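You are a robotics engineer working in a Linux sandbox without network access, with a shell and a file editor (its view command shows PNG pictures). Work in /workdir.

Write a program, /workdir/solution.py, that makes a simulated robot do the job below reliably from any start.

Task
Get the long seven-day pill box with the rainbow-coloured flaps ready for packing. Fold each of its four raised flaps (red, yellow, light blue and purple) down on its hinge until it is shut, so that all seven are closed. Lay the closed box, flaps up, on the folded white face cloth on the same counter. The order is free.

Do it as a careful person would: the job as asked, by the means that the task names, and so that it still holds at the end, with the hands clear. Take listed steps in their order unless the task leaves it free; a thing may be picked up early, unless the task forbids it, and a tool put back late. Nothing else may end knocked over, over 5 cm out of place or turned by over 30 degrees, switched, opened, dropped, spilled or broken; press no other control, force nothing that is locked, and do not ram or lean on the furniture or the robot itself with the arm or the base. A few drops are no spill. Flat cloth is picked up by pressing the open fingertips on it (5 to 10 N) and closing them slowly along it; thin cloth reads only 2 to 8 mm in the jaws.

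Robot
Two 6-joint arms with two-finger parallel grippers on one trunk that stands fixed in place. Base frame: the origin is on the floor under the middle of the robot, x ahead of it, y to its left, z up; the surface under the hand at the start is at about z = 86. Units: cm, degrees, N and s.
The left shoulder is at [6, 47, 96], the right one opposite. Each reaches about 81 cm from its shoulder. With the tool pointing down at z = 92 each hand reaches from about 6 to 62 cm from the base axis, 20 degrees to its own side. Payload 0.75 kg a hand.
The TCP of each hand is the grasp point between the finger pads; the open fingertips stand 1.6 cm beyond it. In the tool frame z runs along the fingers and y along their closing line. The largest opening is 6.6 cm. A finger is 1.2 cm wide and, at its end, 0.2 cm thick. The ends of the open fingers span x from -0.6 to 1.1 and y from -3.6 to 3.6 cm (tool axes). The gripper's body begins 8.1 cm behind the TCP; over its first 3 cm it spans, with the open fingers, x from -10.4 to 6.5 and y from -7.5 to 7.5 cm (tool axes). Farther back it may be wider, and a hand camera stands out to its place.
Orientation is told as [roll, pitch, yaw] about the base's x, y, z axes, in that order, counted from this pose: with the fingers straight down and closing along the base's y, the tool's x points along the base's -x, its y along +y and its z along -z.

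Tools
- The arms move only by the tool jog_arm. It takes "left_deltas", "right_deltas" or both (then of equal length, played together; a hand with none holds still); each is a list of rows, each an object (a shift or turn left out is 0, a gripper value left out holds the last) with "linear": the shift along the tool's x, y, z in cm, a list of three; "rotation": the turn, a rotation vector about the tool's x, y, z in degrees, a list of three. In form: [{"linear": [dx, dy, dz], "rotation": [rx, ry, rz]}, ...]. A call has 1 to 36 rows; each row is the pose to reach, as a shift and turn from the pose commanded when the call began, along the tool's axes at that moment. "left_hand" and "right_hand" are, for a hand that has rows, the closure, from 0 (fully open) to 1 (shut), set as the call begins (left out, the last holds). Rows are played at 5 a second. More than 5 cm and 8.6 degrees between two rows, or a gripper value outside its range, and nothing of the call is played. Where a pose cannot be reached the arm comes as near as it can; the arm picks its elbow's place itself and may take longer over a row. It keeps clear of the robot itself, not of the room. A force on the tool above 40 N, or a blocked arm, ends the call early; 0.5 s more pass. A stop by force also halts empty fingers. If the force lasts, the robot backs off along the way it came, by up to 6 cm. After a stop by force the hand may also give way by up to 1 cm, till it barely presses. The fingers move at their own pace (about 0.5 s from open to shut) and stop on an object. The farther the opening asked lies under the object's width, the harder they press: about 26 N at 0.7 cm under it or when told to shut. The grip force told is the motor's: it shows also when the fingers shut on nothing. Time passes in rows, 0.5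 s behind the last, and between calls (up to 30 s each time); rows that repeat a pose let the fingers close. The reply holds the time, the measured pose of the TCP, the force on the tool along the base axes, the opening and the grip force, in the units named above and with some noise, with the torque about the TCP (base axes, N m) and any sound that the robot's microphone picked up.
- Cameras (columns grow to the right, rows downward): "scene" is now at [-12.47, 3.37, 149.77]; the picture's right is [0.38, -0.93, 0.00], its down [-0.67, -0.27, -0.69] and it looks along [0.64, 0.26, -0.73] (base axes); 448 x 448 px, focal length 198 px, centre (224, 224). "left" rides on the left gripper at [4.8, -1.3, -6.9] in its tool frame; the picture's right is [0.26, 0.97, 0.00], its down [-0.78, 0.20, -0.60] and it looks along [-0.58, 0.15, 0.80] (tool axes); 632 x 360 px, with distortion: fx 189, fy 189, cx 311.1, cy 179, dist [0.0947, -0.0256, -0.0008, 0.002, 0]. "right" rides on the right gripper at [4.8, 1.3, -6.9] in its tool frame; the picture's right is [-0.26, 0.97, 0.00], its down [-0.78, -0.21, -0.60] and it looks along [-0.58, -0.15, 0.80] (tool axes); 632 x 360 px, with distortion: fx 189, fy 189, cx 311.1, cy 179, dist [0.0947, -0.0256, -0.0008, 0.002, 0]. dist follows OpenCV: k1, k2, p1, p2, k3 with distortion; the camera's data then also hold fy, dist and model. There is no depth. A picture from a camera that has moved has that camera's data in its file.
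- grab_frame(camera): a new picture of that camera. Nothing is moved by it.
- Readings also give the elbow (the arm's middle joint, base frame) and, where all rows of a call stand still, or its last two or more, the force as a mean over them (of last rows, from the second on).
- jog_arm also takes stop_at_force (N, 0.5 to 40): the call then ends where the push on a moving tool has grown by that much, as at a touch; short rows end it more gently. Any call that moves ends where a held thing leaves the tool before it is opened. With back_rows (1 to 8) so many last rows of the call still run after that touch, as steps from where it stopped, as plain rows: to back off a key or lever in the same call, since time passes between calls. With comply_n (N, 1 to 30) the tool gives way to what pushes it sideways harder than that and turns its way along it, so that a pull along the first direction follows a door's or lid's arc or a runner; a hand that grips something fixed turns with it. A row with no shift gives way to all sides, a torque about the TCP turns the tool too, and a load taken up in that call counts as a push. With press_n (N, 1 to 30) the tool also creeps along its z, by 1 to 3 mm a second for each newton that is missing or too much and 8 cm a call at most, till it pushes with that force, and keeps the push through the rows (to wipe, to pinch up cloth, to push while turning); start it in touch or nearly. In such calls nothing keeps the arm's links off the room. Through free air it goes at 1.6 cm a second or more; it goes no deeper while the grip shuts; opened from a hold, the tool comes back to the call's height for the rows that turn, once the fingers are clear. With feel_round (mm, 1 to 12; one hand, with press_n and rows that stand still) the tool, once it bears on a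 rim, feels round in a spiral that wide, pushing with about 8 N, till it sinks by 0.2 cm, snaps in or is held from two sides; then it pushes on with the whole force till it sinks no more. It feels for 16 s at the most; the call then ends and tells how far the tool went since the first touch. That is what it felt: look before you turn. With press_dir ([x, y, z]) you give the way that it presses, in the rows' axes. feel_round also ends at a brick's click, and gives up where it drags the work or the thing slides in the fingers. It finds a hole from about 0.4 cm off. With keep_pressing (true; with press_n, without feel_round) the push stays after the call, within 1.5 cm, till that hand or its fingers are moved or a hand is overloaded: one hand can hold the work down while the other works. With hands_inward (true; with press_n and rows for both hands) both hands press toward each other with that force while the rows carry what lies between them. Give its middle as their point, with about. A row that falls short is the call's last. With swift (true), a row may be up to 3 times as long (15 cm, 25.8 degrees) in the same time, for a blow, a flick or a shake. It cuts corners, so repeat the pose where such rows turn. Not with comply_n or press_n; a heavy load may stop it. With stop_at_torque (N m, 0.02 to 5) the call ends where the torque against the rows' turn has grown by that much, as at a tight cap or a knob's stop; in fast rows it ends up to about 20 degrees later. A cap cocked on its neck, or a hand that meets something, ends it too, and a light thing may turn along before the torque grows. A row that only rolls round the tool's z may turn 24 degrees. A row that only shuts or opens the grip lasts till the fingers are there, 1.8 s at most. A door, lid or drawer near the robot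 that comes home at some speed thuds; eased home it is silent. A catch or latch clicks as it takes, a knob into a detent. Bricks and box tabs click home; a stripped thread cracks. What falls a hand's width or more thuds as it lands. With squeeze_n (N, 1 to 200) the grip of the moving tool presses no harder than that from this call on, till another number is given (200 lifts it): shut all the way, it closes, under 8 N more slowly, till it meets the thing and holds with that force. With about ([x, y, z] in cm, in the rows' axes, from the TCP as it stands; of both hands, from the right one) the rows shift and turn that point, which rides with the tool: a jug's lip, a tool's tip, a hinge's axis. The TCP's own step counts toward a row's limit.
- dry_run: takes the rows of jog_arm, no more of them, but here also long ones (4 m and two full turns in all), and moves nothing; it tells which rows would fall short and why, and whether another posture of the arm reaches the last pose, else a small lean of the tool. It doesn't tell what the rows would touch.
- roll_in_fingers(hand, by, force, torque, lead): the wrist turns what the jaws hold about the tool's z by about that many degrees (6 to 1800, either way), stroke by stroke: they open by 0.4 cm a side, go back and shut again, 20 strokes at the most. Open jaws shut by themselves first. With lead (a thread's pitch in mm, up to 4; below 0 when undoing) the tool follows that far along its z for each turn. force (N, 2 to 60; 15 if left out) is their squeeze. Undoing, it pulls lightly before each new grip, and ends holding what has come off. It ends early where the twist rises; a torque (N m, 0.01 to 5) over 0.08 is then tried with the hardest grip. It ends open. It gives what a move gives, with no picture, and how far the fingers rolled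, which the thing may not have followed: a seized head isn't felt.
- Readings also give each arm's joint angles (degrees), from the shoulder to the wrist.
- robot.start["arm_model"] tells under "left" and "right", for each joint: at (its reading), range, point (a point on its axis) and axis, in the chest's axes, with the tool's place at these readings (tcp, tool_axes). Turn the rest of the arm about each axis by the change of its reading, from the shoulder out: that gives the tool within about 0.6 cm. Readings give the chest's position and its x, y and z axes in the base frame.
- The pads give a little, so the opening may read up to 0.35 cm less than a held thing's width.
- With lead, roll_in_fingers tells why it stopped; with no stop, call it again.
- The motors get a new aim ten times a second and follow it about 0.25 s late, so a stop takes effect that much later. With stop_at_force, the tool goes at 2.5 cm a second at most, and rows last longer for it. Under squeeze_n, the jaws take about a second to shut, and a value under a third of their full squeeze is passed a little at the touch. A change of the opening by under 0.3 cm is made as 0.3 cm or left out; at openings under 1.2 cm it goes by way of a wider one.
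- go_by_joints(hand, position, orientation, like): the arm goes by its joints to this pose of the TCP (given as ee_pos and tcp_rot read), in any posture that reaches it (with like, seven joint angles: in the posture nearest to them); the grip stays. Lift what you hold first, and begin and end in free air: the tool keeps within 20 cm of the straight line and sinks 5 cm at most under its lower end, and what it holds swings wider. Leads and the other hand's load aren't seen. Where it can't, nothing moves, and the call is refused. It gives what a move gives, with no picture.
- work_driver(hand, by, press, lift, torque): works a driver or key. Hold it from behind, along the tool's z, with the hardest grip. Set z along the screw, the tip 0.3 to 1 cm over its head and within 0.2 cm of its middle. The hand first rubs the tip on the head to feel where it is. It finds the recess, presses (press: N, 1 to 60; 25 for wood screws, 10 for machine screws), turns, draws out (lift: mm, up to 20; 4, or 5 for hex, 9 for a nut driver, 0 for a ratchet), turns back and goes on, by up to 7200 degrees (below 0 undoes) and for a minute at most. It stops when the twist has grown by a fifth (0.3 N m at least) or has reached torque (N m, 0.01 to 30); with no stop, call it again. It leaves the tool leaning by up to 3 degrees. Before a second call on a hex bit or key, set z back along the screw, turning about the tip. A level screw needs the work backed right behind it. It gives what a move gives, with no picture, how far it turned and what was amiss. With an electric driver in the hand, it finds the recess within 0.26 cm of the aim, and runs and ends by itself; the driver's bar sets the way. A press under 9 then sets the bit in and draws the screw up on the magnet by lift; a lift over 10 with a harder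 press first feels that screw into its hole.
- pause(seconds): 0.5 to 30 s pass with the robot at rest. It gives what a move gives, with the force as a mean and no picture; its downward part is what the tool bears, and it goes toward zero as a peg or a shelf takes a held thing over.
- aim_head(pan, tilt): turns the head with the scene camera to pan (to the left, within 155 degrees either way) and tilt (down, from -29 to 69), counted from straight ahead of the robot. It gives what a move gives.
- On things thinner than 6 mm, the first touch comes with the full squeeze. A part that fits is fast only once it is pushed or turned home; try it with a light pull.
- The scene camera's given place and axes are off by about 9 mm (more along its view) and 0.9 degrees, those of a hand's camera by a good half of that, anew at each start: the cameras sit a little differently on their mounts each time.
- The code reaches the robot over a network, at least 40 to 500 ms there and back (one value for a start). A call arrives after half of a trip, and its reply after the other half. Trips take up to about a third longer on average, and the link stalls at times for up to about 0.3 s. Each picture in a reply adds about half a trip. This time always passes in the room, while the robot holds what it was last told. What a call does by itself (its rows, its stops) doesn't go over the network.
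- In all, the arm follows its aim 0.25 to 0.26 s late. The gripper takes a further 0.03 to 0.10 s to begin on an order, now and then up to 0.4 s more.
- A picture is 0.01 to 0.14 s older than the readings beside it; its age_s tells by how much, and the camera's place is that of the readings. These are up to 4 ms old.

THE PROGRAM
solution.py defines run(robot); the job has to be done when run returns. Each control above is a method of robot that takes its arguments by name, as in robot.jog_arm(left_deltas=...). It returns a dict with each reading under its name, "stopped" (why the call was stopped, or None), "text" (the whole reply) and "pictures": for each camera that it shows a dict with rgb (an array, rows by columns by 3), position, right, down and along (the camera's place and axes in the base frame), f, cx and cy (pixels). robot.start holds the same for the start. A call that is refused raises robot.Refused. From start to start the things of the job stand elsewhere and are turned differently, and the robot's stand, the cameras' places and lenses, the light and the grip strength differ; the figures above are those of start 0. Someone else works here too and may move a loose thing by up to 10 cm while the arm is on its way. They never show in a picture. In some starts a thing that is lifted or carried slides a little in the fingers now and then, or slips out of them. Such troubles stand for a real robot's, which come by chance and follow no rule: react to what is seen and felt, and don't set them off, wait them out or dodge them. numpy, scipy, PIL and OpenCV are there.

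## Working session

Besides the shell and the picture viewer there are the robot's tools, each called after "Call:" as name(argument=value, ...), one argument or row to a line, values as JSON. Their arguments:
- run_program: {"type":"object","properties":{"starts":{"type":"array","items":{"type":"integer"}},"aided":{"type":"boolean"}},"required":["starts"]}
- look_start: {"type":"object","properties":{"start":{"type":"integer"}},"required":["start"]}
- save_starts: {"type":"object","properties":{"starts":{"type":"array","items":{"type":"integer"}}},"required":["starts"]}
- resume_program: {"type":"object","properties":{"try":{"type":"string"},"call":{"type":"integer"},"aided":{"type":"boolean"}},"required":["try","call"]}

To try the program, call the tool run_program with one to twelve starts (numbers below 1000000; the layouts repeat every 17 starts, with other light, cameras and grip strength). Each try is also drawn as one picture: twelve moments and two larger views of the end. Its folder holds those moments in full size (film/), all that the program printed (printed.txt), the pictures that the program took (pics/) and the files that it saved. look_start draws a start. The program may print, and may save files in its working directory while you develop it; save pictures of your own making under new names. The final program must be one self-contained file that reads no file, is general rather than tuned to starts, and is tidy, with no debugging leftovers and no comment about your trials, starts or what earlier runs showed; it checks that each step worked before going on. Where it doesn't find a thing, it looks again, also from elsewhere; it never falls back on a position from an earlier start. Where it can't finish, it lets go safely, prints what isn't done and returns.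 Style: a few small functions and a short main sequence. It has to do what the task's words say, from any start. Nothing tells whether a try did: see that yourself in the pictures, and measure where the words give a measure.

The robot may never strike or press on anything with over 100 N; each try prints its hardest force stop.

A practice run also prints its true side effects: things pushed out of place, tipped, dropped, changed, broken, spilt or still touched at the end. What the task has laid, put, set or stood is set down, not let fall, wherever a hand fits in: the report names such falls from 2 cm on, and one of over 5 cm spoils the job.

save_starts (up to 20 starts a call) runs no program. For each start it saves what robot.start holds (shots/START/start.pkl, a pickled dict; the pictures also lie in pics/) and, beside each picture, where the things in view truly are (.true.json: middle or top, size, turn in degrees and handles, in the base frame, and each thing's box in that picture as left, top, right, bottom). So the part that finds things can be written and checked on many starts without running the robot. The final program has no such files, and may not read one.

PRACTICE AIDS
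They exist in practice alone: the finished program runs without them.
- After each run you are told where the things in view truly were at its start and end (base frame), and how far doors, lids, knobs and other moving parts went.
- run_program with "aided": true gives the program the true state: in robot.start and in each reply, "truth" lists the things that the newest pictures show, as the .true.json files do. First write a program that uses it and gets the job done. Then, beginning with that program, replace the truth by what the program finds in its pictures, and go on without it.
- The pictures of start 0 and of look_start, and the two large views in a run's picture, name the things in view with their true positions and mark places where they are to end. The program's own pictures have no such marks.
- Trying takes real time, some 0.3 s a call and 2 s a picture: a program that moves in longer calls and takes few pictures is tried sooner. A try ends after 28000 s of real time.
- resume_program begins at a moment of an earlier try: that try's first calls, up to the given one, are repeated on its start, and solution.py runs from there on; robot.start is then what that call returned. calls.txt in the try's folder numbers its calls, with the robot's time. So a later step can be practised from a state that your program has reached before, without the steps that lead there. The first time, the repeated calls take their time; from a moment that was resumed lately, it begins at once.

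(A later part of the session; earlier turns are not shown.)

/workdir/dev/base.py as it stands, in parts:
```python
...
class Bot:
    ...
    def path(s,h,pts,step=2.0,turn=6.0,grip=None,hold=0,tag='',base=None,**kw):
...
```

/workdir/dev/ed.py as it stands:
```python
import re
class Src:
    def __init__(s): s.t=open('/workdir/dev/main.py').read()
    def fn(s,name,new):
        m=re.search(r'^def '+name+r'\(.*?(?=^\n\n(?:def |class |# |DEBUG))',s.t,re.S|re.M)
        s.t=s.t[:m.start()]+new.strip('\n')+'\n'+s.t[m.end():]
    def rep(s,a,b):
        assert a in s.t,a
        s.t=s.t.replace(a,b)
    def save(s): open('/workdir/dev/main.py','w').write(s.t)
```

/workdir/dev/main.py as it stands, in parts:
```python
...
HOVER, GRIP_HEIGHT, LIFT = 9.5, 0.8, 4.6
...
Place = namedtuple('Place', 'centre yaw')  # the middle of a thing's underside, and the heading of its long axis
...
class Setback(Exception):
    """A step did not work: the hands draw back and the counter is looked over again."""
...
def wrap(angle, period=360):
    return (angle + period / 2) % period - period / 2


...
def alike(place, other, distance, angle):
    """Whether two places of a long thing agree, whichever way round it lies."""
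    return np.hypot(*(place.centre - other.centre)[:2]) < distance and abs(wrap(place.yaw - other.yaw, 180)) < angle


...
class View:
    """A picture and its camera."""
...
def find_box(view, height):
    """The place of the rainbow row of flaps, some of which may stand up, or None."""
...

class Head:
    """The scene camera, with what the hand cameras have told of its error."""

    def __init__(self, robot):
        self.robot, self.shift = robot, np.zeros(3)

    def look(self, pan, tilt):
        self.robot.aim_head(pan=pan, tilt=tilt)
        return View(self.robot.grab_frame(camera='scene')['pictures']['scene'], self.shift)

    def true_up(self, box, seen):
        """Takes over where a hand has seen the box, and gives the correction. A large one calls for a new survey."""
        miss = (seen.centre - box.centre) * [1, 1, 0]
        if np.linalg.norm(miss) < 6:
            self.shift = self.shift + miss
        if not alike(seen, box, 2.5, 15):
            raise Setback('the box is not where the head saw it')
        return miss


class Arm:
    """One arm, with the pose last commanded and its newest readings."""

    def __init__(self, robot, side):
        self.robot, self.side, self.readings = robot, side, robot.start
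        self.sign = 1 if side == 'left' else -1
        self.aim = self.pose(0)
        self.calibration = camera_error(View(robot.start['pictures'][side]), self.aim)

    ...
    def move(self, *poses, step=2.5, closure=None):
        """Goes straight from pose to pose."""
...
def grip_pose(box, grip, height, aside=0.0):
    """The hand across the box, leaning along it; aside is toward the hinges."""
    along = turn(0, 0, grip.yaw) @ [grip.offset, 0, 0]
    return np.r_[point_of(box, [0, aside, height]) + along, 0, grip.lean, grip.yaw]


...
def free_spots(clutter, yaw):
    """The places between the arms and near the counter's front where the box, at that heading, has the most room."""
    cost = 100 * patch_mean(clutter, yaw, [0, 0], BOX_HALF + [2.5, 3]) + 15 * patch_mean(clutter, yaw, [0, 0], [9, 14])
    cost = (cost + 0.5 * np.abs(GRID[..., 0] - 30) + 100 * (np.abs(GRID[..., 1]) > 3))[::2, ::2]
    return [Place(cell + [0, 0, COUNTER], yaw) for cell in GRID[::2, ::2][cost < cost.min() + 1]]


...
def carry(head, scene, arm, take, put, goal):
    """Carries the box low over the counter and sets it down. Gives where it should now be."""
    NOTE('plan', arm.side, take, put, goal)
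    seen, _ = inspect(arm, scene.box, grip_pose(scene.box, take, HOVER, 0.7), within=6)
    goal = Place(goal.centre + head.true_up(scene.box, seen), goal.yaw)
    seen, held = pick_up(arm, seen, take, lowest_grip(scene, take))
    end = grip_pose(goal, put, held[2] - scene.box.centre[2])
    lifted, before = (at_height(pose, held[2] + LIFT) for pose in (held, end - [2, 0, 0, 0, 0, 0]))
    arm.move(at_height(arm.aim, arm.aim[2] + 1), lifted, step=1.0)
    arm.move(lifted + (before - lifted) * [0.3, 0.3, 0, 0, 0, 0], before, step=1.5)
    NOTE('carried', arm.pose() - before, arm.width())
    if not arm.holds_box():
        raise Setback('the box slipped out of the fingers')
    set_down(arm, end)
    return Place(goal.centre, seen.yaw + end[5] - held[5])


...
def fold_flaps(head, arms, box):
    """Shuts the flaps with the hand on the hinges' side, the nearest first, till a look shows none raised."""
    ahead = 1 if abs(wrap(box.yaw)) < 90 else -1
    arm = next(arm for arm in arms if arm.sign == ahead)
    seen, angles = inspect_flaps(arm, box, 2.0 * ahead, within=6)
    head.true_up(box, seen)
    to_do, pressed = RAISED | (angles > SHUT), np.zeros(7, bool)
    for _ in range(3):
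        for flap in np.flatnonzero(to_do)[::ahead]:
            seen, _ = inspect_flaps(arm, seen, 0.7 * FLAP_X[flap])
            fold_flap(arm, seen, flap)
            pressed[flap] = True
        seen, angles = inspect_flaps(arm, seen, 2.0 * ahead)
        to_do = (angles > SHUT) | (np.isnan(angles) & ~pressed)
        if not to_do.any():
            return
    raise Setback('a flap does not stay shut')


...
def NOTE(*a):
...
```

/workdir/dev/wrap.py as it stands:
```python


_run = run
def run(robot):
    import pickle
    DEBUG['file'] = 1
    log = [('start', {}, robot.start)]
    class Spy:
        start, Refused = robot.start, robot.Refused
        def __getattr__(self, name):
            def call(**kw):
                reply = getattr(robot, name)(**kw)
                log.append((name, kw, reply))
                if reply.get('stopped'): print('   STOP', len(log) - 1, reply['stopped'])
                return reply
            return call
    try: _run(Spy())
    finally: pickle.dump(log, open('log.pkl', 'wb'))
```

View /tmp/m.png

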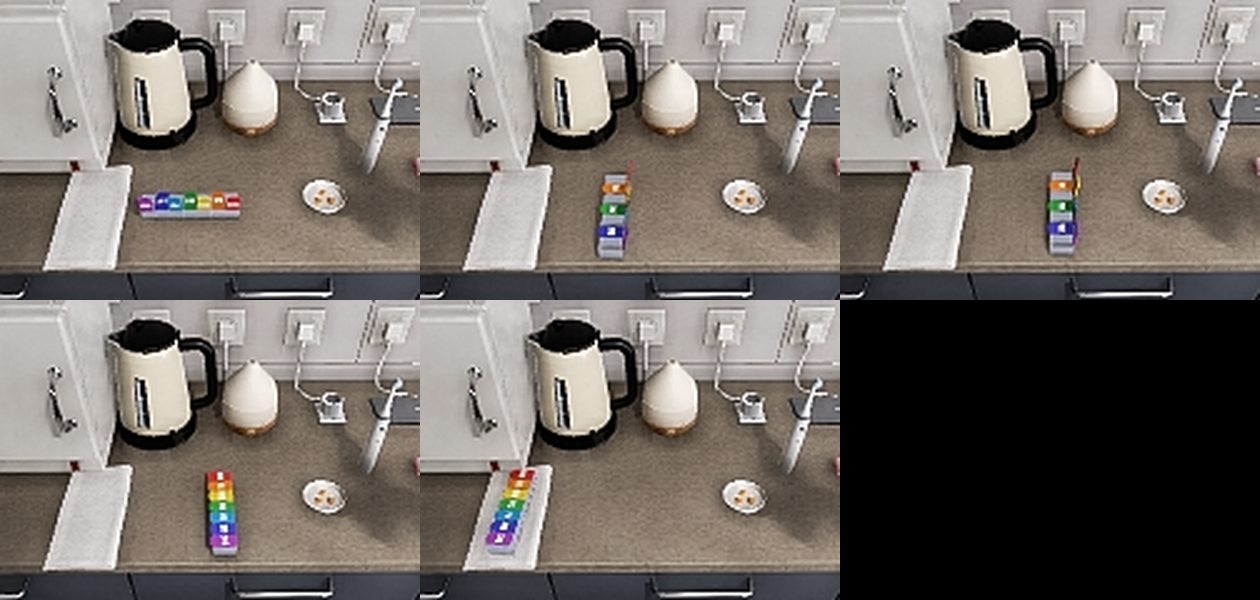

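View /workdir/runs/014_start510002/film.png

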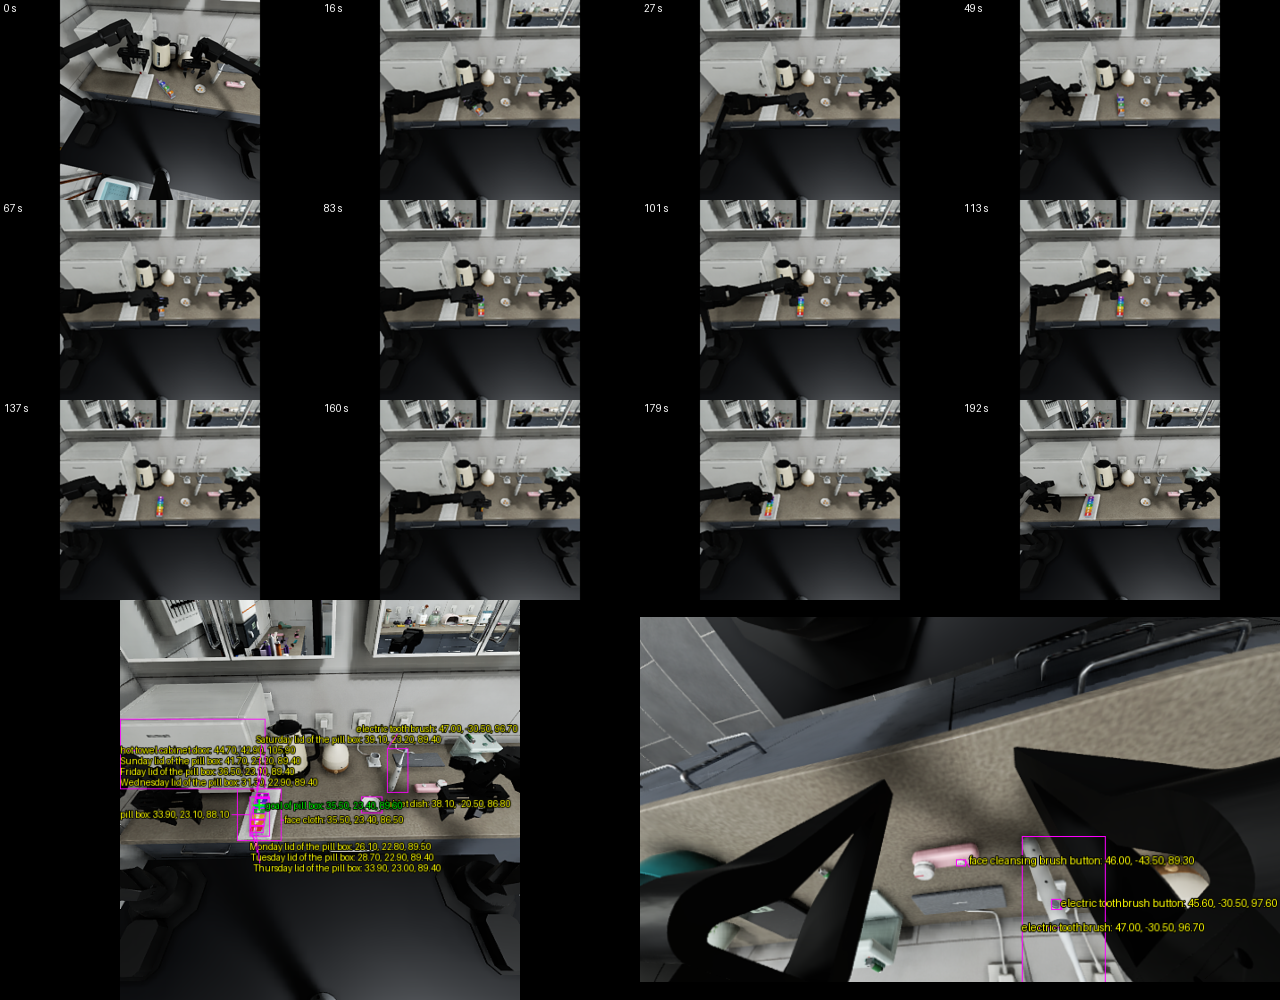

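```bash
cd /workdir && cat > dev/stale.py <<'E'


# dev only: surveys that are out of date, as if the thing had been moved right after them
_survey, _fold = survey, fold_flaps
STATE = {'n': 0, 'folded': False, 'after': 0}
VARIANTS = {  # layout: first-survey box offset (or 'spot'), box offset after folding, cloth offset after folding
    (38.0, -11.4, 11): ('spot', (0, 0, 0), (0, -6)),
    (41.6, -19.3, 25): ((-4, 3, 0), (0, 0, 0), (0, -4.5)),
    (33.5, 5.1, 43): ((3, -9, 25), (3, -4, 0), (0, 0)),
    (40.5, -13.5, 170): ((-2, 6.5, -10), (0, 0, 0), (-4, -8.5)),
}
def fold_flaps(head, arms, box):
    _fold(head, arms, box); STATE['folded'] = True
def survey(head, arms):
    s = _survey(head, arms); STATE['n'] += 1
    off = lambda p, o: Place(p.centre + [o[0], o[1], 0], p.yaw + (o[2] if len(o) > 2 else 0))
    if STATE['n'] == 1:
        STATE['v'] = VARIANTS[min(VARIANTS, key=lambda k: np.hypot(*(s.box.centre[:2] - k[:2])) + abs(wrap(s.box.yaw - k[2])) / 5)]
        o = STATE['v'][0]
        s = s._replace(box=free_spots(s.clutter, 0)[0] if o == 'spot' else off(s.box, o))
        NOTE('FAKE', s.box)
    elif STATE['folded'] and not STATE['after']:
        STATE['after'] = 1
        s = s._replace(box=off(s.box, STATE['v'][1]), cloth=off(s.cloth, STATE['v'][2]))
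        NOTE('FAKE', s.box, s.cloth)
    return s
E
cat dev/main.py dev/stale.py dev/wrap.py > solution.py; python -c "import solution"; cat dev/n.sh
```

```text
#!/bin/bash
for d in "$@"; do echo "== $d"; grep -v '^parked\|^synced\|^pressed' runs/$d/notes.txt | cut -c1-120; done
```

Call:
run_program(
  starts=[8515,8509,8502,8503],
)

```text
start 8515: the program ran to its end; ended at 260 s after 115 calls; force stops 0; side effects: none; picture: runs/015_start8515/film.png
truly, at the start (base frame, cm): Monday lid of the pill box middle [29.9, -10.4, 90.5], turned to 100.0 degrees (shut 0.0, open 125.0); Wednesday lid of the pill box middle [35.0, -9.4, 90.5], turned to 100.0 degrees (shut 0.0, open 125.0); Friday lid of the pill box middle [40.0, -8.4, 90.5], turned to 100.0 degrees (shut 0.0, open 125.0); Sunday lid of the pill box middle [45.1, -7.4, 90.5], turned to 100.0 degrees (shut 0.0, open 125.0); pill box middle [38.0, -11.4, 87.1], turned 11.0 degrees; face cloth middle [35.0, 18.6, 86.6], its own corners [[22.8, 24.7, 86.3], [22.9, 24.3, 86.9], [47.0, 24.0, 86.9], [46.9, 24.5, 86.3]], 52% lying open; electric toothbrush button middle [45.6, -35.5, 97.6], slid to -0.0 (shut 0.0, open 0.3); electric toothbrush middle [47.0, -35.5, 96.7], turned -90.0 degrees; vitamin tablet middle [35.3, -35.8, 86.8], turned -90.0 degrees; vitamin tablet middle [33.2, -34.6, 86.8], turned -90.0 degrees; tablet dish middle [34.0, -35.8, 86.8], turned -90.0 degrees; vitamin tablet middle [33.2, -37.0, 86.8], turned -90.0 degrees; kettle switch middle [52.3, 2.8, 89.8], turned to 0.0 degrees (shut 0.0, open 14.0); Thursday lid of the pill box middle [38.0, -11.5, 88.4], turned to -0.0 degrees (shut 0.0, open 125.0); face cleansing brush button middle [46.0,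 -48.5, 89.3], slid to -0.0 (shut 0.0, open 0.3); Tuesday lid of the pill box middle [32.9, -12.5, 88.4], turned to -0.0 degrees (shut 0.0, open 125.0)
truly, at the end (base frame, cm): Monday lid of the pill box middle [26.0, 17.9, 89.4], turned to -0.0 degrees (shut 0.0, open 125.0); Wednesday lid of the pill box middle [31.2, 18.3, 89.4], turned to -0.0 degrees (shut 0.0, open 125.0); Friday lid of the pill box middle [36.4, 18.8, 89.4], turned to -0.0 degrees (shut 0.0, open 125.0); Sunday lid of the pill box middle [41.6, 19.2, 89.4], turned to -0.0 degrees (shut 0.0, open 125.0); pill box middle [33.8, 18.6, 88.1], turned 5.0 degrees; face cloth middle [35.0, 19.0, 86.5], its own corners [[23.1, 25.5, 86.3], [23.2, 25.1, 86.9], [47.2, 23.9, 86.9], [47.2, 24.4, 86.3]], 52% lying open; vitamin tablet middle [33.2, -37.0, 86.8], turned -90.0 degrees; vitamin tablet middle [33.2, -34.6, 86.8], turned -90.0 degrees; tablet dish middle [34.0, -35.8, 86.8], turned -90.0 degrees; vitamin tablet middle [35.3, -35.8, 86.8], turned -90.0 degrees; hot towel cabinet door middle [44.7, 37.9, 105.9], turned to 0.0 degrees (shut 0.0, open 110.0); Tuesday lid of the pill box middle [28.6, 18.1, 89.4], turned to -0.0 degrees (shut 0.0, open 125.0); electric toothbrush button middle [45.6, -35.5, 97.6], slid to -0.0 (shut 0.0, open 0.3); Thursday lid of the pill box middle [33.8, 18.6, 89.4], turned to -0.0 degrees (shut 0.0, open 125.0); electric toothbrush middle [47.0, -35.5, 96.7], turned -90.0 degrees; Saturday lid of the pill box middle [39.0, 19.0, 89.4], turned to -0.0 degrees (shut 0.0, open 125.0)
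truly, parts that move: Monday lid of the pill box turns from 0 (shut) to 125 (open) degrees: 100 at the start, -0 to 100 on the way, -0 at the end; Wednesday lid of the pill box turns from 0 (shut) to 125 (open) degrees: 100 at the start, -0 to 100 on the way, -0 at the end; Friday lid of the pill box turns from 0 (shut) to 125 (open) degrees: 100 at the start, -0 to 100 on the way, -0 at the end; Sunday lid of the pill box turns from 0 (shut) to 125 (open) degrees: 100 at the start, -0 to 100 on the way, -0 at the end; electric toothbrush button slides from 0 (shut) to 3 (open) mm: -0 at the start, -0 to -0 on the way, -0 at the end; kettle switch turns from 0 (shut) to 14 (open) degrees: 0 at the start, 0 to 0 on the way, 0 at the end; Thursday lid of the pill box turns from 0 (shut) to 125 (open) degrees: -0 at the start, -0 to -0 on the way, -0 at the end; face cleansing brush button slides from 0 (shut) to 3 (open) mm: -0 at the start, -0 to -0 on the way, -0 at the end
Looking again, as the box is no longer where it was seen.
All seven flaps are shut and the box lies on the cloth.

start 8509: the program ran to its end; ended at 275 s after 124 calls; force stops 0; side effects: none; picture: runs/015_start8509/film.png
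truly, at the start (base frame, cm): Monday lid of the pill box middle [33.5, -20.3, 90.5], turned to 100.0 degrees (shut 0.0, open 125.0); Wednesday lid of the pill box middle [38.2, -18.1, 90.5], turned to 100.0 degrees (shut 0.0, open 125.0); Friday lid of the pill box middle [42.9, -15.9, 90.5], turned to 100.0 degrees (shut 0.0, open 125.0); Sunday lid of the pill box middle [47.6, -13.7, 90.5], turned to 100.0 degrees (shut 0.0, open 125.0); pill box middle [41.6, -19.3, 87.1], turned 25.0 degrees; face cloth middle [40.0, 18.6, 86.6], its own corners [[27.9, 24.6, 86.3], [28.0, 24.2, 86.9], [52.0, 24.0, 86.9], [51.9, 24.4, 86.3]], 52% lying open; Tuesday lid of the pill box middle [36.9, -21.6, 88.4], turned to -0.0 degrees (shut 0.0, open 125.0); Thursday lid of the pill box middle [41.6, -19.4, 88.4], turned to -0.0 degrees (shut 0.0, open 125.0); electric toothbrush middle [52.0, -35.5, 96.7], turned -90.0 degrees; Saturday lid of the pill box middle [46.3, -17.2, 88.4], turned to -0.0 degrees (shut 0.0, open 125.0); vitamin tablet middle [38.2, -42.1, 86.8], turned -90.0 degrees; tablet dish middle [39.0, -43.3, 86.8], turned -90.0 degrees; vitamin tablet middle [40.3, -43.3, 86.8], turned -90.0 degrees; kettle switch middle [57.3, 2.7, 89.8], turned to 0.0 degrees (shut 0.0, open 14.0); vitamin tablet middle [38.2, -44.5, 86.8], turned -90.0 degrees; hot towel cabinet switch middle [49.8, 23.0, 89.4], turned to -7.0 degrees (shut -7.0, open 7.0)
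truly, at the end (base frame, cm): Monday lid of the pill box middle [31.6, 17.2, 89.4], turned to -0.0 degrees (shut 0.0, open 125.0); Wednesday lid of the pill box middle [36.8, 17.6, 89.4], turned to -0.0 degrees (shut 0.0, open 125.0); Friday lid of the pill box middle [42.0, 18.0, 89.4], turned to -0.0 degrees (shut 0.0, open 125.0); Sunday lid of the pill box middle [47.2, 18.4, 89.4], turned to -0.0 degrees (shut 0.0, open 125.0); pill box middle [39.4, 17.9, 88.1], turned 5.0 degrees; face cloth middle [39.9, 18.7, 86.5], its own corners [[27.7, 24.7, 86.3], [27.8, 24.3, 86.9], [51.9, 24.1, 86.9], [51.8, 24.6, 86.3]], 54% lying open; vitamin tablet middle [38.2, -42.1, 86.8], turned -90.0 degrees; vitamin tablet middle [38.2, -44.5, 86.8], turned -90.0 degrees; tablet dish middle [39.0, -43.3, 86.8], turned -90.0 degrees; vitamin tablet middle [40.3, -43.3, 86.8], turned -90.0 degrees; Tuesday lid of the pill box middle [34.2, 17.4, 89.4], turned to -0.0 degrees (shut 0.0, open 125.0); hot towel cabinet door middle [49.7, 37.9, 105.9], turned to 0.0 degrees (shut 0.0, open 110.0); electric toothbrush button middle [50.6, -35.5, 97.6], slid to -0.0 (shut 0.0, open 0.3); Thursday lid of the pill box middle [39.4, 17.8, 89.4], turned to -0.0 degrees (shut 0.0, open 125.0); electric toothbrush middle [52.0, -35.5, 96.7], turned -90.0 degrees; Saturday lid of the pill box middle [44.6, 18.2, 89.4], turned to -0.0 degrees (shut 0.0, open 125.0)
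truly, parts that move: Monday lid of the pill box turns from 0 (shut) to 125 (open) degrees: 100 at the start, -0 to 100 on the way, -0 at the end; Wednesday lid of the pill box turns from 0 (shut) to 125 (open) degrees: 100 at the start, -0 to 100 on the way, -0 at the end; Friday lid of the pill box turns from 0 (shut) to 125 (open) degrees: 100 at the start, -0 to 100 on the way, -0 at the end; Sunday lid of the pill box turns from 0 (shut) to 125 (open) degrees: 100 at the start, -0 to 100 on the way, -0 at the end; Tuesday lid of the pill box turns from 0 (shut) to 125 (open) degrees: -0 at the start, -0 to 0.3 on the way, -0 at the end; Thursday lid of the pill box turns from 0 (shut) to 125 (open) degrees: -0 at the start, -0 to -0 on the way, -0 at the end; Saturday lid of the pill box turns from 0 (shut) to 125 (open) degrees: -0 at the start, -0 to -0 on the way, -0 at the end; kettle switch turns from 0 (shut) to 14 (open) degrees: 0 at the start, 0 to 0 on the way, 0 at the end
Looking again, as the box is not where the head saw it.
Looking again, as the box is not where the head saw it.
All seven flaps are shut and the box lies on the cloth.

start 8502: the program ran to its end; ended at 253 s after 106 calls; force stops 0; side effects: none; picture: runs/015_start8502/film.png
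truly, at the start (base frame, cm): Monday lid of the pill box middle [26.1, 1.7, 90.5], turned to 100.0 degrees (shut 0.0, open 125.0); Wednesday lid of the pill box middle [29.9, 5.2, 90.5], turned to 100.0 degrees (shut 0.0, open 125.0); Friday lid of the pill box middle [33.7, 8.7, 90.5], turned to 100.0 degrees (shut 0.0, open 125.0); Sunday lid of the pill box middle [37.5, 12.3, 90.5], turned to 100.0 degrees (shut 0.0, open 125.0); pill box middle [33.5, 5.1, 87.1], turned 43.0 degrees; face cloth middle [35.0, 23.6, 86.6], its own corners [[22.9, 29.7, 86.3], [23.0, 29.2, 86.9], [47.0, 29.0, 86.9], [46.9, 29.4, 86.3]], 52% lying open; Tuesday lid of the pill box middle [29.8, 1.5, 88.4], turned to -0.0 degrees (shut 0.0, open 125.0); Thursday lid of the pill box middle [33.6, 5.0, 88.4], turned to -0.0 degrees (shut 0.0, open 125.0); vitamin tablet middle [37.3, -19.3, 86.8], turned -90.0 degrees; Saturday lid of the pill box middle [37.4, 8.6, 88.4], turned to -0.0 degrees (shut 0.0, open 125.0); vitamin tablet middle [39.4, -20.5, 86.8], turned -90.0 degrees; tablet dish middle [38.1, -20.5, 86.8], turned -90.0 degrees; vitamin tablet middle [37.3, -21.7, 86.8], turned -90.0 degrees; kettle switch middle [52.3, 7.7, 89.8], turned to 0.0 degrees (shut 0.0, open 14.0); aroma diffuser power button middle [56.5, -7.5, 88.0], slid to -0.0 (shut 0.0, open 0.3); hot towel cabinet switch middle [44.8, 28.0, 89.4], turned to -7.0 degrees (shut -7.0, open 7.0)
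truly, at the end (base frame, cm): Monday lid of the pill box middle [26.3, 22.4, 89.4], turned to -0.0 degrees (shut 0.0, open 125.0); Wednesday lid of the pill box middle [31.5, 22.6, 89.4], turned to -0.0 degrees (shut 0.0, open 125.0); Friday lid of the pill box middle [36.7, 22.8, 89.4], turned to -0.0 degrees (shut 0.0, open 125.0); Sunday lid of the pill box middle [41.9, 23.0, 89.4], turned to -0.0 degrees (shut 0.0, open 125.0); pill box middle [34.1, 22.8, 88.1], turned 2.0 degrees; face cloth middle [35.0, 23.6, 86.5], its own corners [[22.9, 29.7, 86.3], [22.9, 29.2, 86.9], [47.0, 29.0, 86.9], [46.9, 29.4, 86.3]], 52% lying open; Tuesday lid of the pill box middle [28.9, 22.5, 89.4], turned to -0.0 degrees (shut 0.0, open 125.0); Thursday lid of the pill box middle [34.1, 22.7, 89.4], turned to -0.0 degrees (shut 0.0, open 125.0); hot towel cabinet door middle [44.7, 42.9, 105.9], turned to 0.0 degrees (shut 0.0, open 110.0); electric toothbrush button middle [45.6, -30.5, 97.6], slid to -0.0 (shut 0.0, open 0.3); Saturday lid of the pill box middle [39.3, 22.9, 89.4], turned to -0.0 degrees (shut 0.0, open 125.0); vitamin tablet middle [37.3, -21.7, 86.8], turned -90.0 degrees; electric toothbrush middle [47.0, -30.5, 96.7], turned -90.0 degrees; face cleansing brush button middle [46.0, -43.5, 89.3], slid to -0.0 (shut 0.0, open 0.3); tablet dish middle [38.1, -20.5, 86.8], turned -90.0 degrees; vitamin tablet middle [37.3, -19.3, 86.8], turned -90.0 degrees
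truly, parts that move: Monday lid of the pill box turns from 0 (shut) to 125 (open) degrees: 100 at the start, -0 to 100 on the way, -0 at the end; Wednesday lid of the pill box turns from 0 (shut) to 125 (open) degrees: 100 at the start, -0 to 100 on the way, -0 at the end; Friday lid of the pill box turns from 0 (shut) to 125 (open) degrees: 100 at the start, -0 to 100 on the way, -0 at the end; Sunday lid of the pill box turns from 0 (shut) to 125 (open) degrees: 100 at the start, -0 to 100 on the way, -0 at the end; Tuesday lid of the pill box turns from 0 (shut) to 125 (open) degrees: -0 at the start, -0 to -0 on the way, -0 at the end; Thursday lid of the pill box turns from 0 (shut) to 125 (open) degrees: -0 at the start, -0 to -0 on the way, -0 at the end; Saturday lid of the pill box turns from 0 (shut) to 125 (open) degrees: -0 at the start, -0 to -0 on the way, -0 at the end; kettle switch turns from 0 (shut) to 14 (open) degrees: 0 at the start, 0 to 0 on the way, 0 at the end
Looking again, as the box is no longer where it was seen.
Looking again, as the box is not where the head saw it.
Looking again, as the box is not where the head saw it.
All seven flaps are shut and the box lies on the cloth.

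start 8503: the program ran to its end; ended at 357 s after 132 calls; force stops 0; side effects: none; picture: runs/015_start8503/film.png
truly, at the start (base frame, cm): Monday lid of the pill box middle [47.8, -17.3, 90.5], turned to 100.0 degrees (shut 0.0, open 125.0); Friday lid of the pill box middle [37.5, -15.6, 90.5], turned to 100.0 degrees (shut 0.0, open 125.0); Sunday lid of the pill box middle [32.4, -14.7, 90.5], turned to 100.0 degrees (shut 0.0, open 125.0); pill box middle [40.5, -13.5, 87.1], turned 170.0 degrees; face cloth middle [40.0, 23.6, 86.6], its own corners [[27.9, 29.6, 86.3], [28.0, 29.2, 86.9], [52.0, 29.0, 86.9], [51.9, 29.4, 86.3]], 52% lying open; electric toothbrush button middle [50.6, -30.5, 97.6], slid to -0.0 (shut 0.0, open 0.3); Saturday lid of the pill box middle [35.4, -12.5, 88.4], turned to -0.0 degrees (shut 0.0, open 125.0); Thursday lid of the pill box middle [40.5, -13.4, 88.4], turned to -0.0 degrees (shut 0.0, open 125.0); electric toothbrush middle [52.0, -30.5, 96.7], turned -90.0 degrees; vitamin tablet middle [38.2, -33.5, 86.8], turned -90.0 degrees; Tuesday lid of the pill box middle [45.6, -14.3, 88.4], turned to -0.0 degrees (shut 0.0, open 125.0); vitamin tablet middle [40.3, -34.7, 86.8], turned -90.0 degrees; tablet dish middle [39.0, -34.7, 86.8], turned -90.0 degrees; vitamin tablet middle [38.2, -35.9, 86.8], turned -90.0 degrees; kettle switch middle [57.3, 7.7, 89.8], turned to 0.0 degrees (shut 0.0, open 14.0); face cleansing brush middle [51.0, -46.5, 87.5], turned -90.0 degrees
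truly, at the end (base frame, cm): Wednesday lid of the pill box middle [42.6, -16.5, 90.5], turned to 100.0 degrees (shut 0.0, open 125.0); Friday lid of the pill box middle [37.5, -15.6, 90.5], turned to 100.0 degrees (shut 0.0, open 125.0); Sunday lid of the pill box middle [32.4, -14.7, 90.5], turned to 100.0 degrees (shut 0.0, open 125.0); pill box middle [40.5, -13.5, 87.1], turned 170.0 degrees; face cloth middle [40.0, 23.6, 86.6], its own corners [[27.9, 29.6, 86.3], [28.0, 29.2, 86.9], [52.0, 29.0, 86.9], [51.9, 29.4, 86.3]], 52% lying open; vitamin tablet middle [38.2, -35.9, 86.8], turned -90.0 degrees; vitamin tablet middle [38.2, -33.5, 86.8], turned -90.0 degrees; tablet dish middle [39.0, -34.7, 86.8], turned -90.0 degrees; vitamin tablet middle [40.3, -34.7, 86.8], turned -90.0 degrees; hot towel cabinet door middle [49.7, 42.9, 105.9], turned to 0.0 degrees (shut 0.0, open 110.0); electric toothbrush button middle [50.6, -30.5, 97.6], slid to -0.0 (shut 0.0, open 0.3); Saturday lid of the pill box middle [35.4, -12.5, 88.4], turned to -0.0 degrees (shut 0.0, open 125.0); face cleansing brush button middle [51.0, -43.5, 89.3], slid to -0.0 (shut 0.0, open 0.3); electric toothbrush middle [52.0, -30.5, 96.7], turned -90.0 degrees; face cleansing brush middle [51.0, -46.5, 87.5], turned -90.0 degrees; Thursday lid of the pill box middle [40.5, -13.4, 88.4], turned to -0.0 degrees (shut 0.0, open 125.0)
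truly, parts that move: Monday lid of the pill box turns from 0 (shut) to 125 (open) degrees: 100 at the start, 100 to 100 on the way, 100 at the end; Friday lid of the pill box turns from 0 (shut) to 125 (open) degrees: 100 at the start, 100 to 100 on the way, 100 at the end; Sunday lid of the pill box turns from 0 (shut) to 125 (open) degrees: 100 at the start, 100 to 100 on the way, 100 at the end; electric toothbrush button slides from 0 (shut) to 3 (open) mm: -0 at the start, -0 to -0 on the way, -0 at the end; Saturday lid of the pill box turns from 0 (shut) to 125 (open) degrees: -0 at the start, -0 to -0 on the way, -0 at the end; Thursday lid of the pill box turns from 0 (shut) to 125 (open) degrees: -0 at the start, -0 to -0 on the way, -0 at the end; Tuesday lid of the pill box turns from 0 (shut) to 125 (open) degrees: -0 at the start, -0 to -0 on the way, -0 at the end; kettle switch turns from 0 (shut) to 14 (open) degrees: 0 at the start, 0 to 0 on the way, 0 at the end
Looking again, as the box is not where the head saw it.
Looking again, as the box is no longer where it was seen.
Looking again, as the box is no longer where it was seen.
Looking again, as the box is no longer where it was seen.
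Looking again, as the box is no longer where it was seen.
Looking again, as the box is no longer where it was seen.
Looking again, as the box is no longer where it was seen.
Looking again, as the box is no longer where it was seen.
Looking again, as the box is no longer where it was seen.
Looking again, as the box is no longer where it was seen.
Looking again, as the box is no longer where it was seen.
Looking again, as the box is no longer where it was seen.
Looking again, as the box is no longer where it was seen.
Looking again, as the box is no longer where it was seen.
Looking again, as the box is no longer where it was seen.
Looking again, as the box is no longer where it was seen.
Not done: shutting the flaps and laying the box on the cloth.
```

```bash
cd /workdir && cp dev/solution_v2.py solution.py; head -14 runs/015_start8503/notes.txt | cut -c1-150; for s in 8515 8509; do echo == $s; grep -v '^pressed' runs/015_start$s/notes.txt | tail -19 | cut -c1-150; done
```

```text
survey (40.0,-15.5,86.0|169) (40.0,21.5,87.0|-2) 3.8 2.0 [0. 0. 0.]
FAKE (38.0,-9.0,86.0|159)
plan right G(159,20,2.6) G(180,20,2.6) (39.0,0.0,86.0|0)
inspect (40.0,-12.4,86.2|169) [ nan  nan  nan   0. 102.   0.  nan] [ 53 261] 2.3 [ 0.1 -0.8]
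SETBACK the box is not where the head saw it
survey (42.5,-19.0,86.0|168) (42.5,18.0,87.0|-2) 3.8 1.9 [ 2.  -3.4  0. ]
plan right G(168,20,2.6) G(180,20,2.6) (41.0,-1.0,86.0|0)
inspect (40.3,-12.5,86.4|170) [102.   0. 102.   0. 100.   0. 100.] [325 327] 3.7 [ 1.2 -1.4]
SETBACK the box is no longer where it was seen
survey (42.5,-19.0,86.0|168) (42.5,18.0,87.0|-2) 3.8 1.9 [ 2.  -3.4  0. ]
plan right G(168,20,2.6) G(180,20,2.6) (41.0,-1.0,86.0|0)
inspect (40.3,-12.6,86.4|170) [100.   0. 100.   0. 100.   0. 100.] [337 338] 3.6 [ 1.5 -1.4]
SETBACK the box is no longer where it was seen
survey (42.5,-19.0,86.0|168) (42.5,18.0,87.0|-2) 3.8 1.9 [ 2.  -3.4  0. ]
== 8515
inspect (34.6,1.6,85.9|-6) [0. 0. 0. 0. 0. 0. 0.] [547 547] 3.9 [ 4.3 -0.2]
survey (35.0,1.5,86.0|-5) (35.0,19.5,87.0|0) 4.2 1.8 [-0.8  0.3  0. ]
FAKE (35.0,1.5,86.0|-5) (35.0,13.5,87.0|0)
plan left G(-185,20,2.6) G(-180,20,2.6) (34.0,13.5,87.0|0)
inspect (34.8,1.7,86.3|-6) [ 0.  0.  0.  0.  0.  0. nan] [381 381] 3.6 [ 2.3 -0.7]
inspect (34.8,1.5,86.3|-6) [ 0.  0.  0.  0.  0. nan nan] [414 414] 2.8 [ 4.1 -0.8]
gripped 86.0 [  32.2    1.6   87.1    0.    20.  -185.7] [ 0.   0.1 -0.3 -0.4 -0.3 -0.1] 4.3 13.8
carried [-0.3  0.  -1.5 -2.  -1.1 -0.8] 4.2
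set [ 0.3 -0.4  0.  -0.3 -0.4 -0.2] 4.2 [ 0.4 -1.6  4.8]
inspect (34.2,10.3,87.7|-1) [0. 0. 0. 0. 0. 0. 0.] [449 449] 3.9 [22.6 -1.4]
survey (34.0,13.0,86.0|-1) (35.0,20.5,87.0|-1) 3.9 1.5 [-1.   0.5  0. ]
plan left G(-181,20,2.6) G(-181,20,2.6) (34.0,20.5,87.0|-1)
inspect (34.1,11.4,87.2|-2) [ 0.  0.  0.  0.  0.  0. nan] [374 374] 3.5 [15.9 -0.8]
inspect (34.1,11.9,86.8|-2) [ 0.  0.  0.  0.  0. nan nan] [430 463] 2.7 [24.  -1.2]
gripped 87.9 [  31.5   11.8   87.9    0.    20.  -182.1] [-0.   0.  -0.3 -0.2 -0.1  0.3] 4.9 14.3
carried [-0.2  0.  -1.2 -1.6 -1.4 -0.7] 4.6
set [ 0.3 -0.4  0.  -0.1 -0.5 -0.3] 4.6 [ 0.  -2.1  5.6]
inspect (34.7,19.3,87.5|4) [ 0.  0.  0.  0.  0.  0. nan] [492 492] 4.0 [ 2.8 -0.5]
survey (34.5,18.0,87.0|5) (35.0,18.0,87.0|-6) 4.1 1.8 [-1.  -1.1  0. ]
== 8509
inspect (38.6,-1.1,85.9|-5) [0. 0. 0. 0. 0. 0. 0.] [476 476] 3.6 [ 2.4 -1. ]
survey (39.0,-1.0,86.0|-5) (40.0,19.0,87.0|1) 4.2 2.0 [-0.3  0.7  0. ]
FAKE (39.0,-1.0,86.0|-5) (40.0,14.5,87.0|1)
plan left G(-185,20,2.6) G(-179,20,2.6) (39.0,14.5,87.0|1)
inspect (38.9,-0.8,86.2|-5) [ 0.  0.  0.  0.  0.  0. nan] [370 370] 3.9 [ 1.4 -2.8]
inspect (38.9,-1.0,86.3|-5) [ 0.  0.  0.  0.  0.  0. nan] [434 434] 3.4 [ 2.  -2.4]
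gripped 86.0 [  36.3   -0.9   87.1    0.    20.  -184.9] [-0.   0.1 -0.  -0.9 -0.5 -0.3] 4.3 11.5
carried [-0.3  0.1 -1.7 -2.2 -1.4 -0.9] 4.3
set [ 0.3 -0.4  0.1 -0.5 -0.4 -0.4] 4.3 [ 0.4 -1.2  6.2]
inspect (39.4,14.4,87.5|1) [0. 0. 0. 0. 0. 0. 0.] [496 496] 4.2 [ 0.5 -2.4]
survey (39.0,15.0,87.0|0) (40.0,19.0,87.0|5) 4.1 1.7 [-0.4  0.9  0. ]
plan left G(-180,20,2.6) G(-175,20,2.6) (39.0,19.0,87.0|5)
inspect (39.3,14.4,87.2|1) [ 0.  0.  0.  0.  0.  0. nan] [436 436] 3.8 [ 2.9 -2.3]
inspect (39.3,14.2,87.2|1) [ 0.  0.  0.  0.  0.  0. nan] [526 526] 3.3 [ 3.7 -2. ]
gripped 87.9 [  36.7   14.    88.     0.    20.  -179.2] [-0.2  0.1 -0.4 -0.6 -0.5 -0.2] 4.3 13.0
carried [-0.3  0.  -1.5 -2.  -1.4 -1. ] 4.3
set [ 0.4 -0.5  0.1 -0.5 -0.5 -0.1] 4.3 [ 0.1 -0.9  7.1]
inspect (40.0,18.0,87.5|5) [0. 0. 0. 0. 0. 0. 0.] [504 504] 4.3 [ 1.1 -2.6]
survey (40.0,17.5,87.0|5) (40.5,18.5,87.0|1) 4.1 2.0 [-0.1  0.3  0. ]
```

```bash
cd /workdir && python - <<'E'
import sys; sys.path.insert(0,'dev')
from ed import Src
s=Src()
a=s.t.index('class Head:'); b=s.t.index('class Arm:')
s.t=s.t[:a]+'''class Head:
    """The scene camera, with what the hand cameras have told of its error."""

    def __init__(self, robot):
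        self.robot, self.shift, self.disputed = robot, np.zeros(3), None

    def look(self, pan, tilt):
        """A new view. It settles a disputed sighting: what still differs is the camera's error, not a move."""
        self.robot.aim_head(pan=pan, tilt=tilt)
        picture = self.robot.grab_frame(camera='scene')['pictures']['scene']
        seen, self.disputed = self.disputed, None
        box = seen and find_box(View(picture), seen.centre[2])
        if box and alike(seen, box, 6, 15):
            self.shift = (seen.centre - box.centre) * [1, 1, 0]
        return View(picture, self.shift)

    def true_up(self, box, seen):
        """Takes over where a hand has seen the box, and gives the correction. A large one calls for a new survey."""
        if not alike(seen, box, 2.5, 15):
            self.disputed = seen
            raise Setback('the box is not where the head saw it')
        miss = (seen.centre - box.centre) * [1, 1, 0]
        self.shift = self.shift + miss
        return miss


'''+s.t[b:]
s.rep("grip_pose(scene.box, take, HOVER, 0.7), within=6)","grip_pose(scene.box, take, HOVER, 0.7), within=np.inf)")
s.rep("2.0 * ahead, within=6)","2.0 * ahead, within=np.inf)")
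s.save()
E
python - <<'E'
import re
t=open('/workdir/dev/stale.py').read()
t=t.replace("""    (40.5, -13.5, 170): ((-2, 6.5, -10), (0, 0, 0), (-4, -8.5)),
""","""    (40.5, -13.5, 170): ((-2, 6.5, -10), (0, 0, 0), (-4, -8.5)),
    (31.1, -31.7, 7): ((2, 2, 0), (1.5, 1.5, 0), (-6, -2)),
    (41.3, 5.0, 90): ((-7, -6, 0), (0, 9, 0), (0, 0)),
    (37.4, -10.8, 166): ('spot', (0, 0, 0), (0, -7.5)),
""")
open('/workdir/dev/stale.py','w').write(t)
E
cat dev/main.py dev/stale.py dev/wrap.py > solution.py; python -c "import solution"; awk 'length>120' dev/main.py
```

```text
(no output)
```

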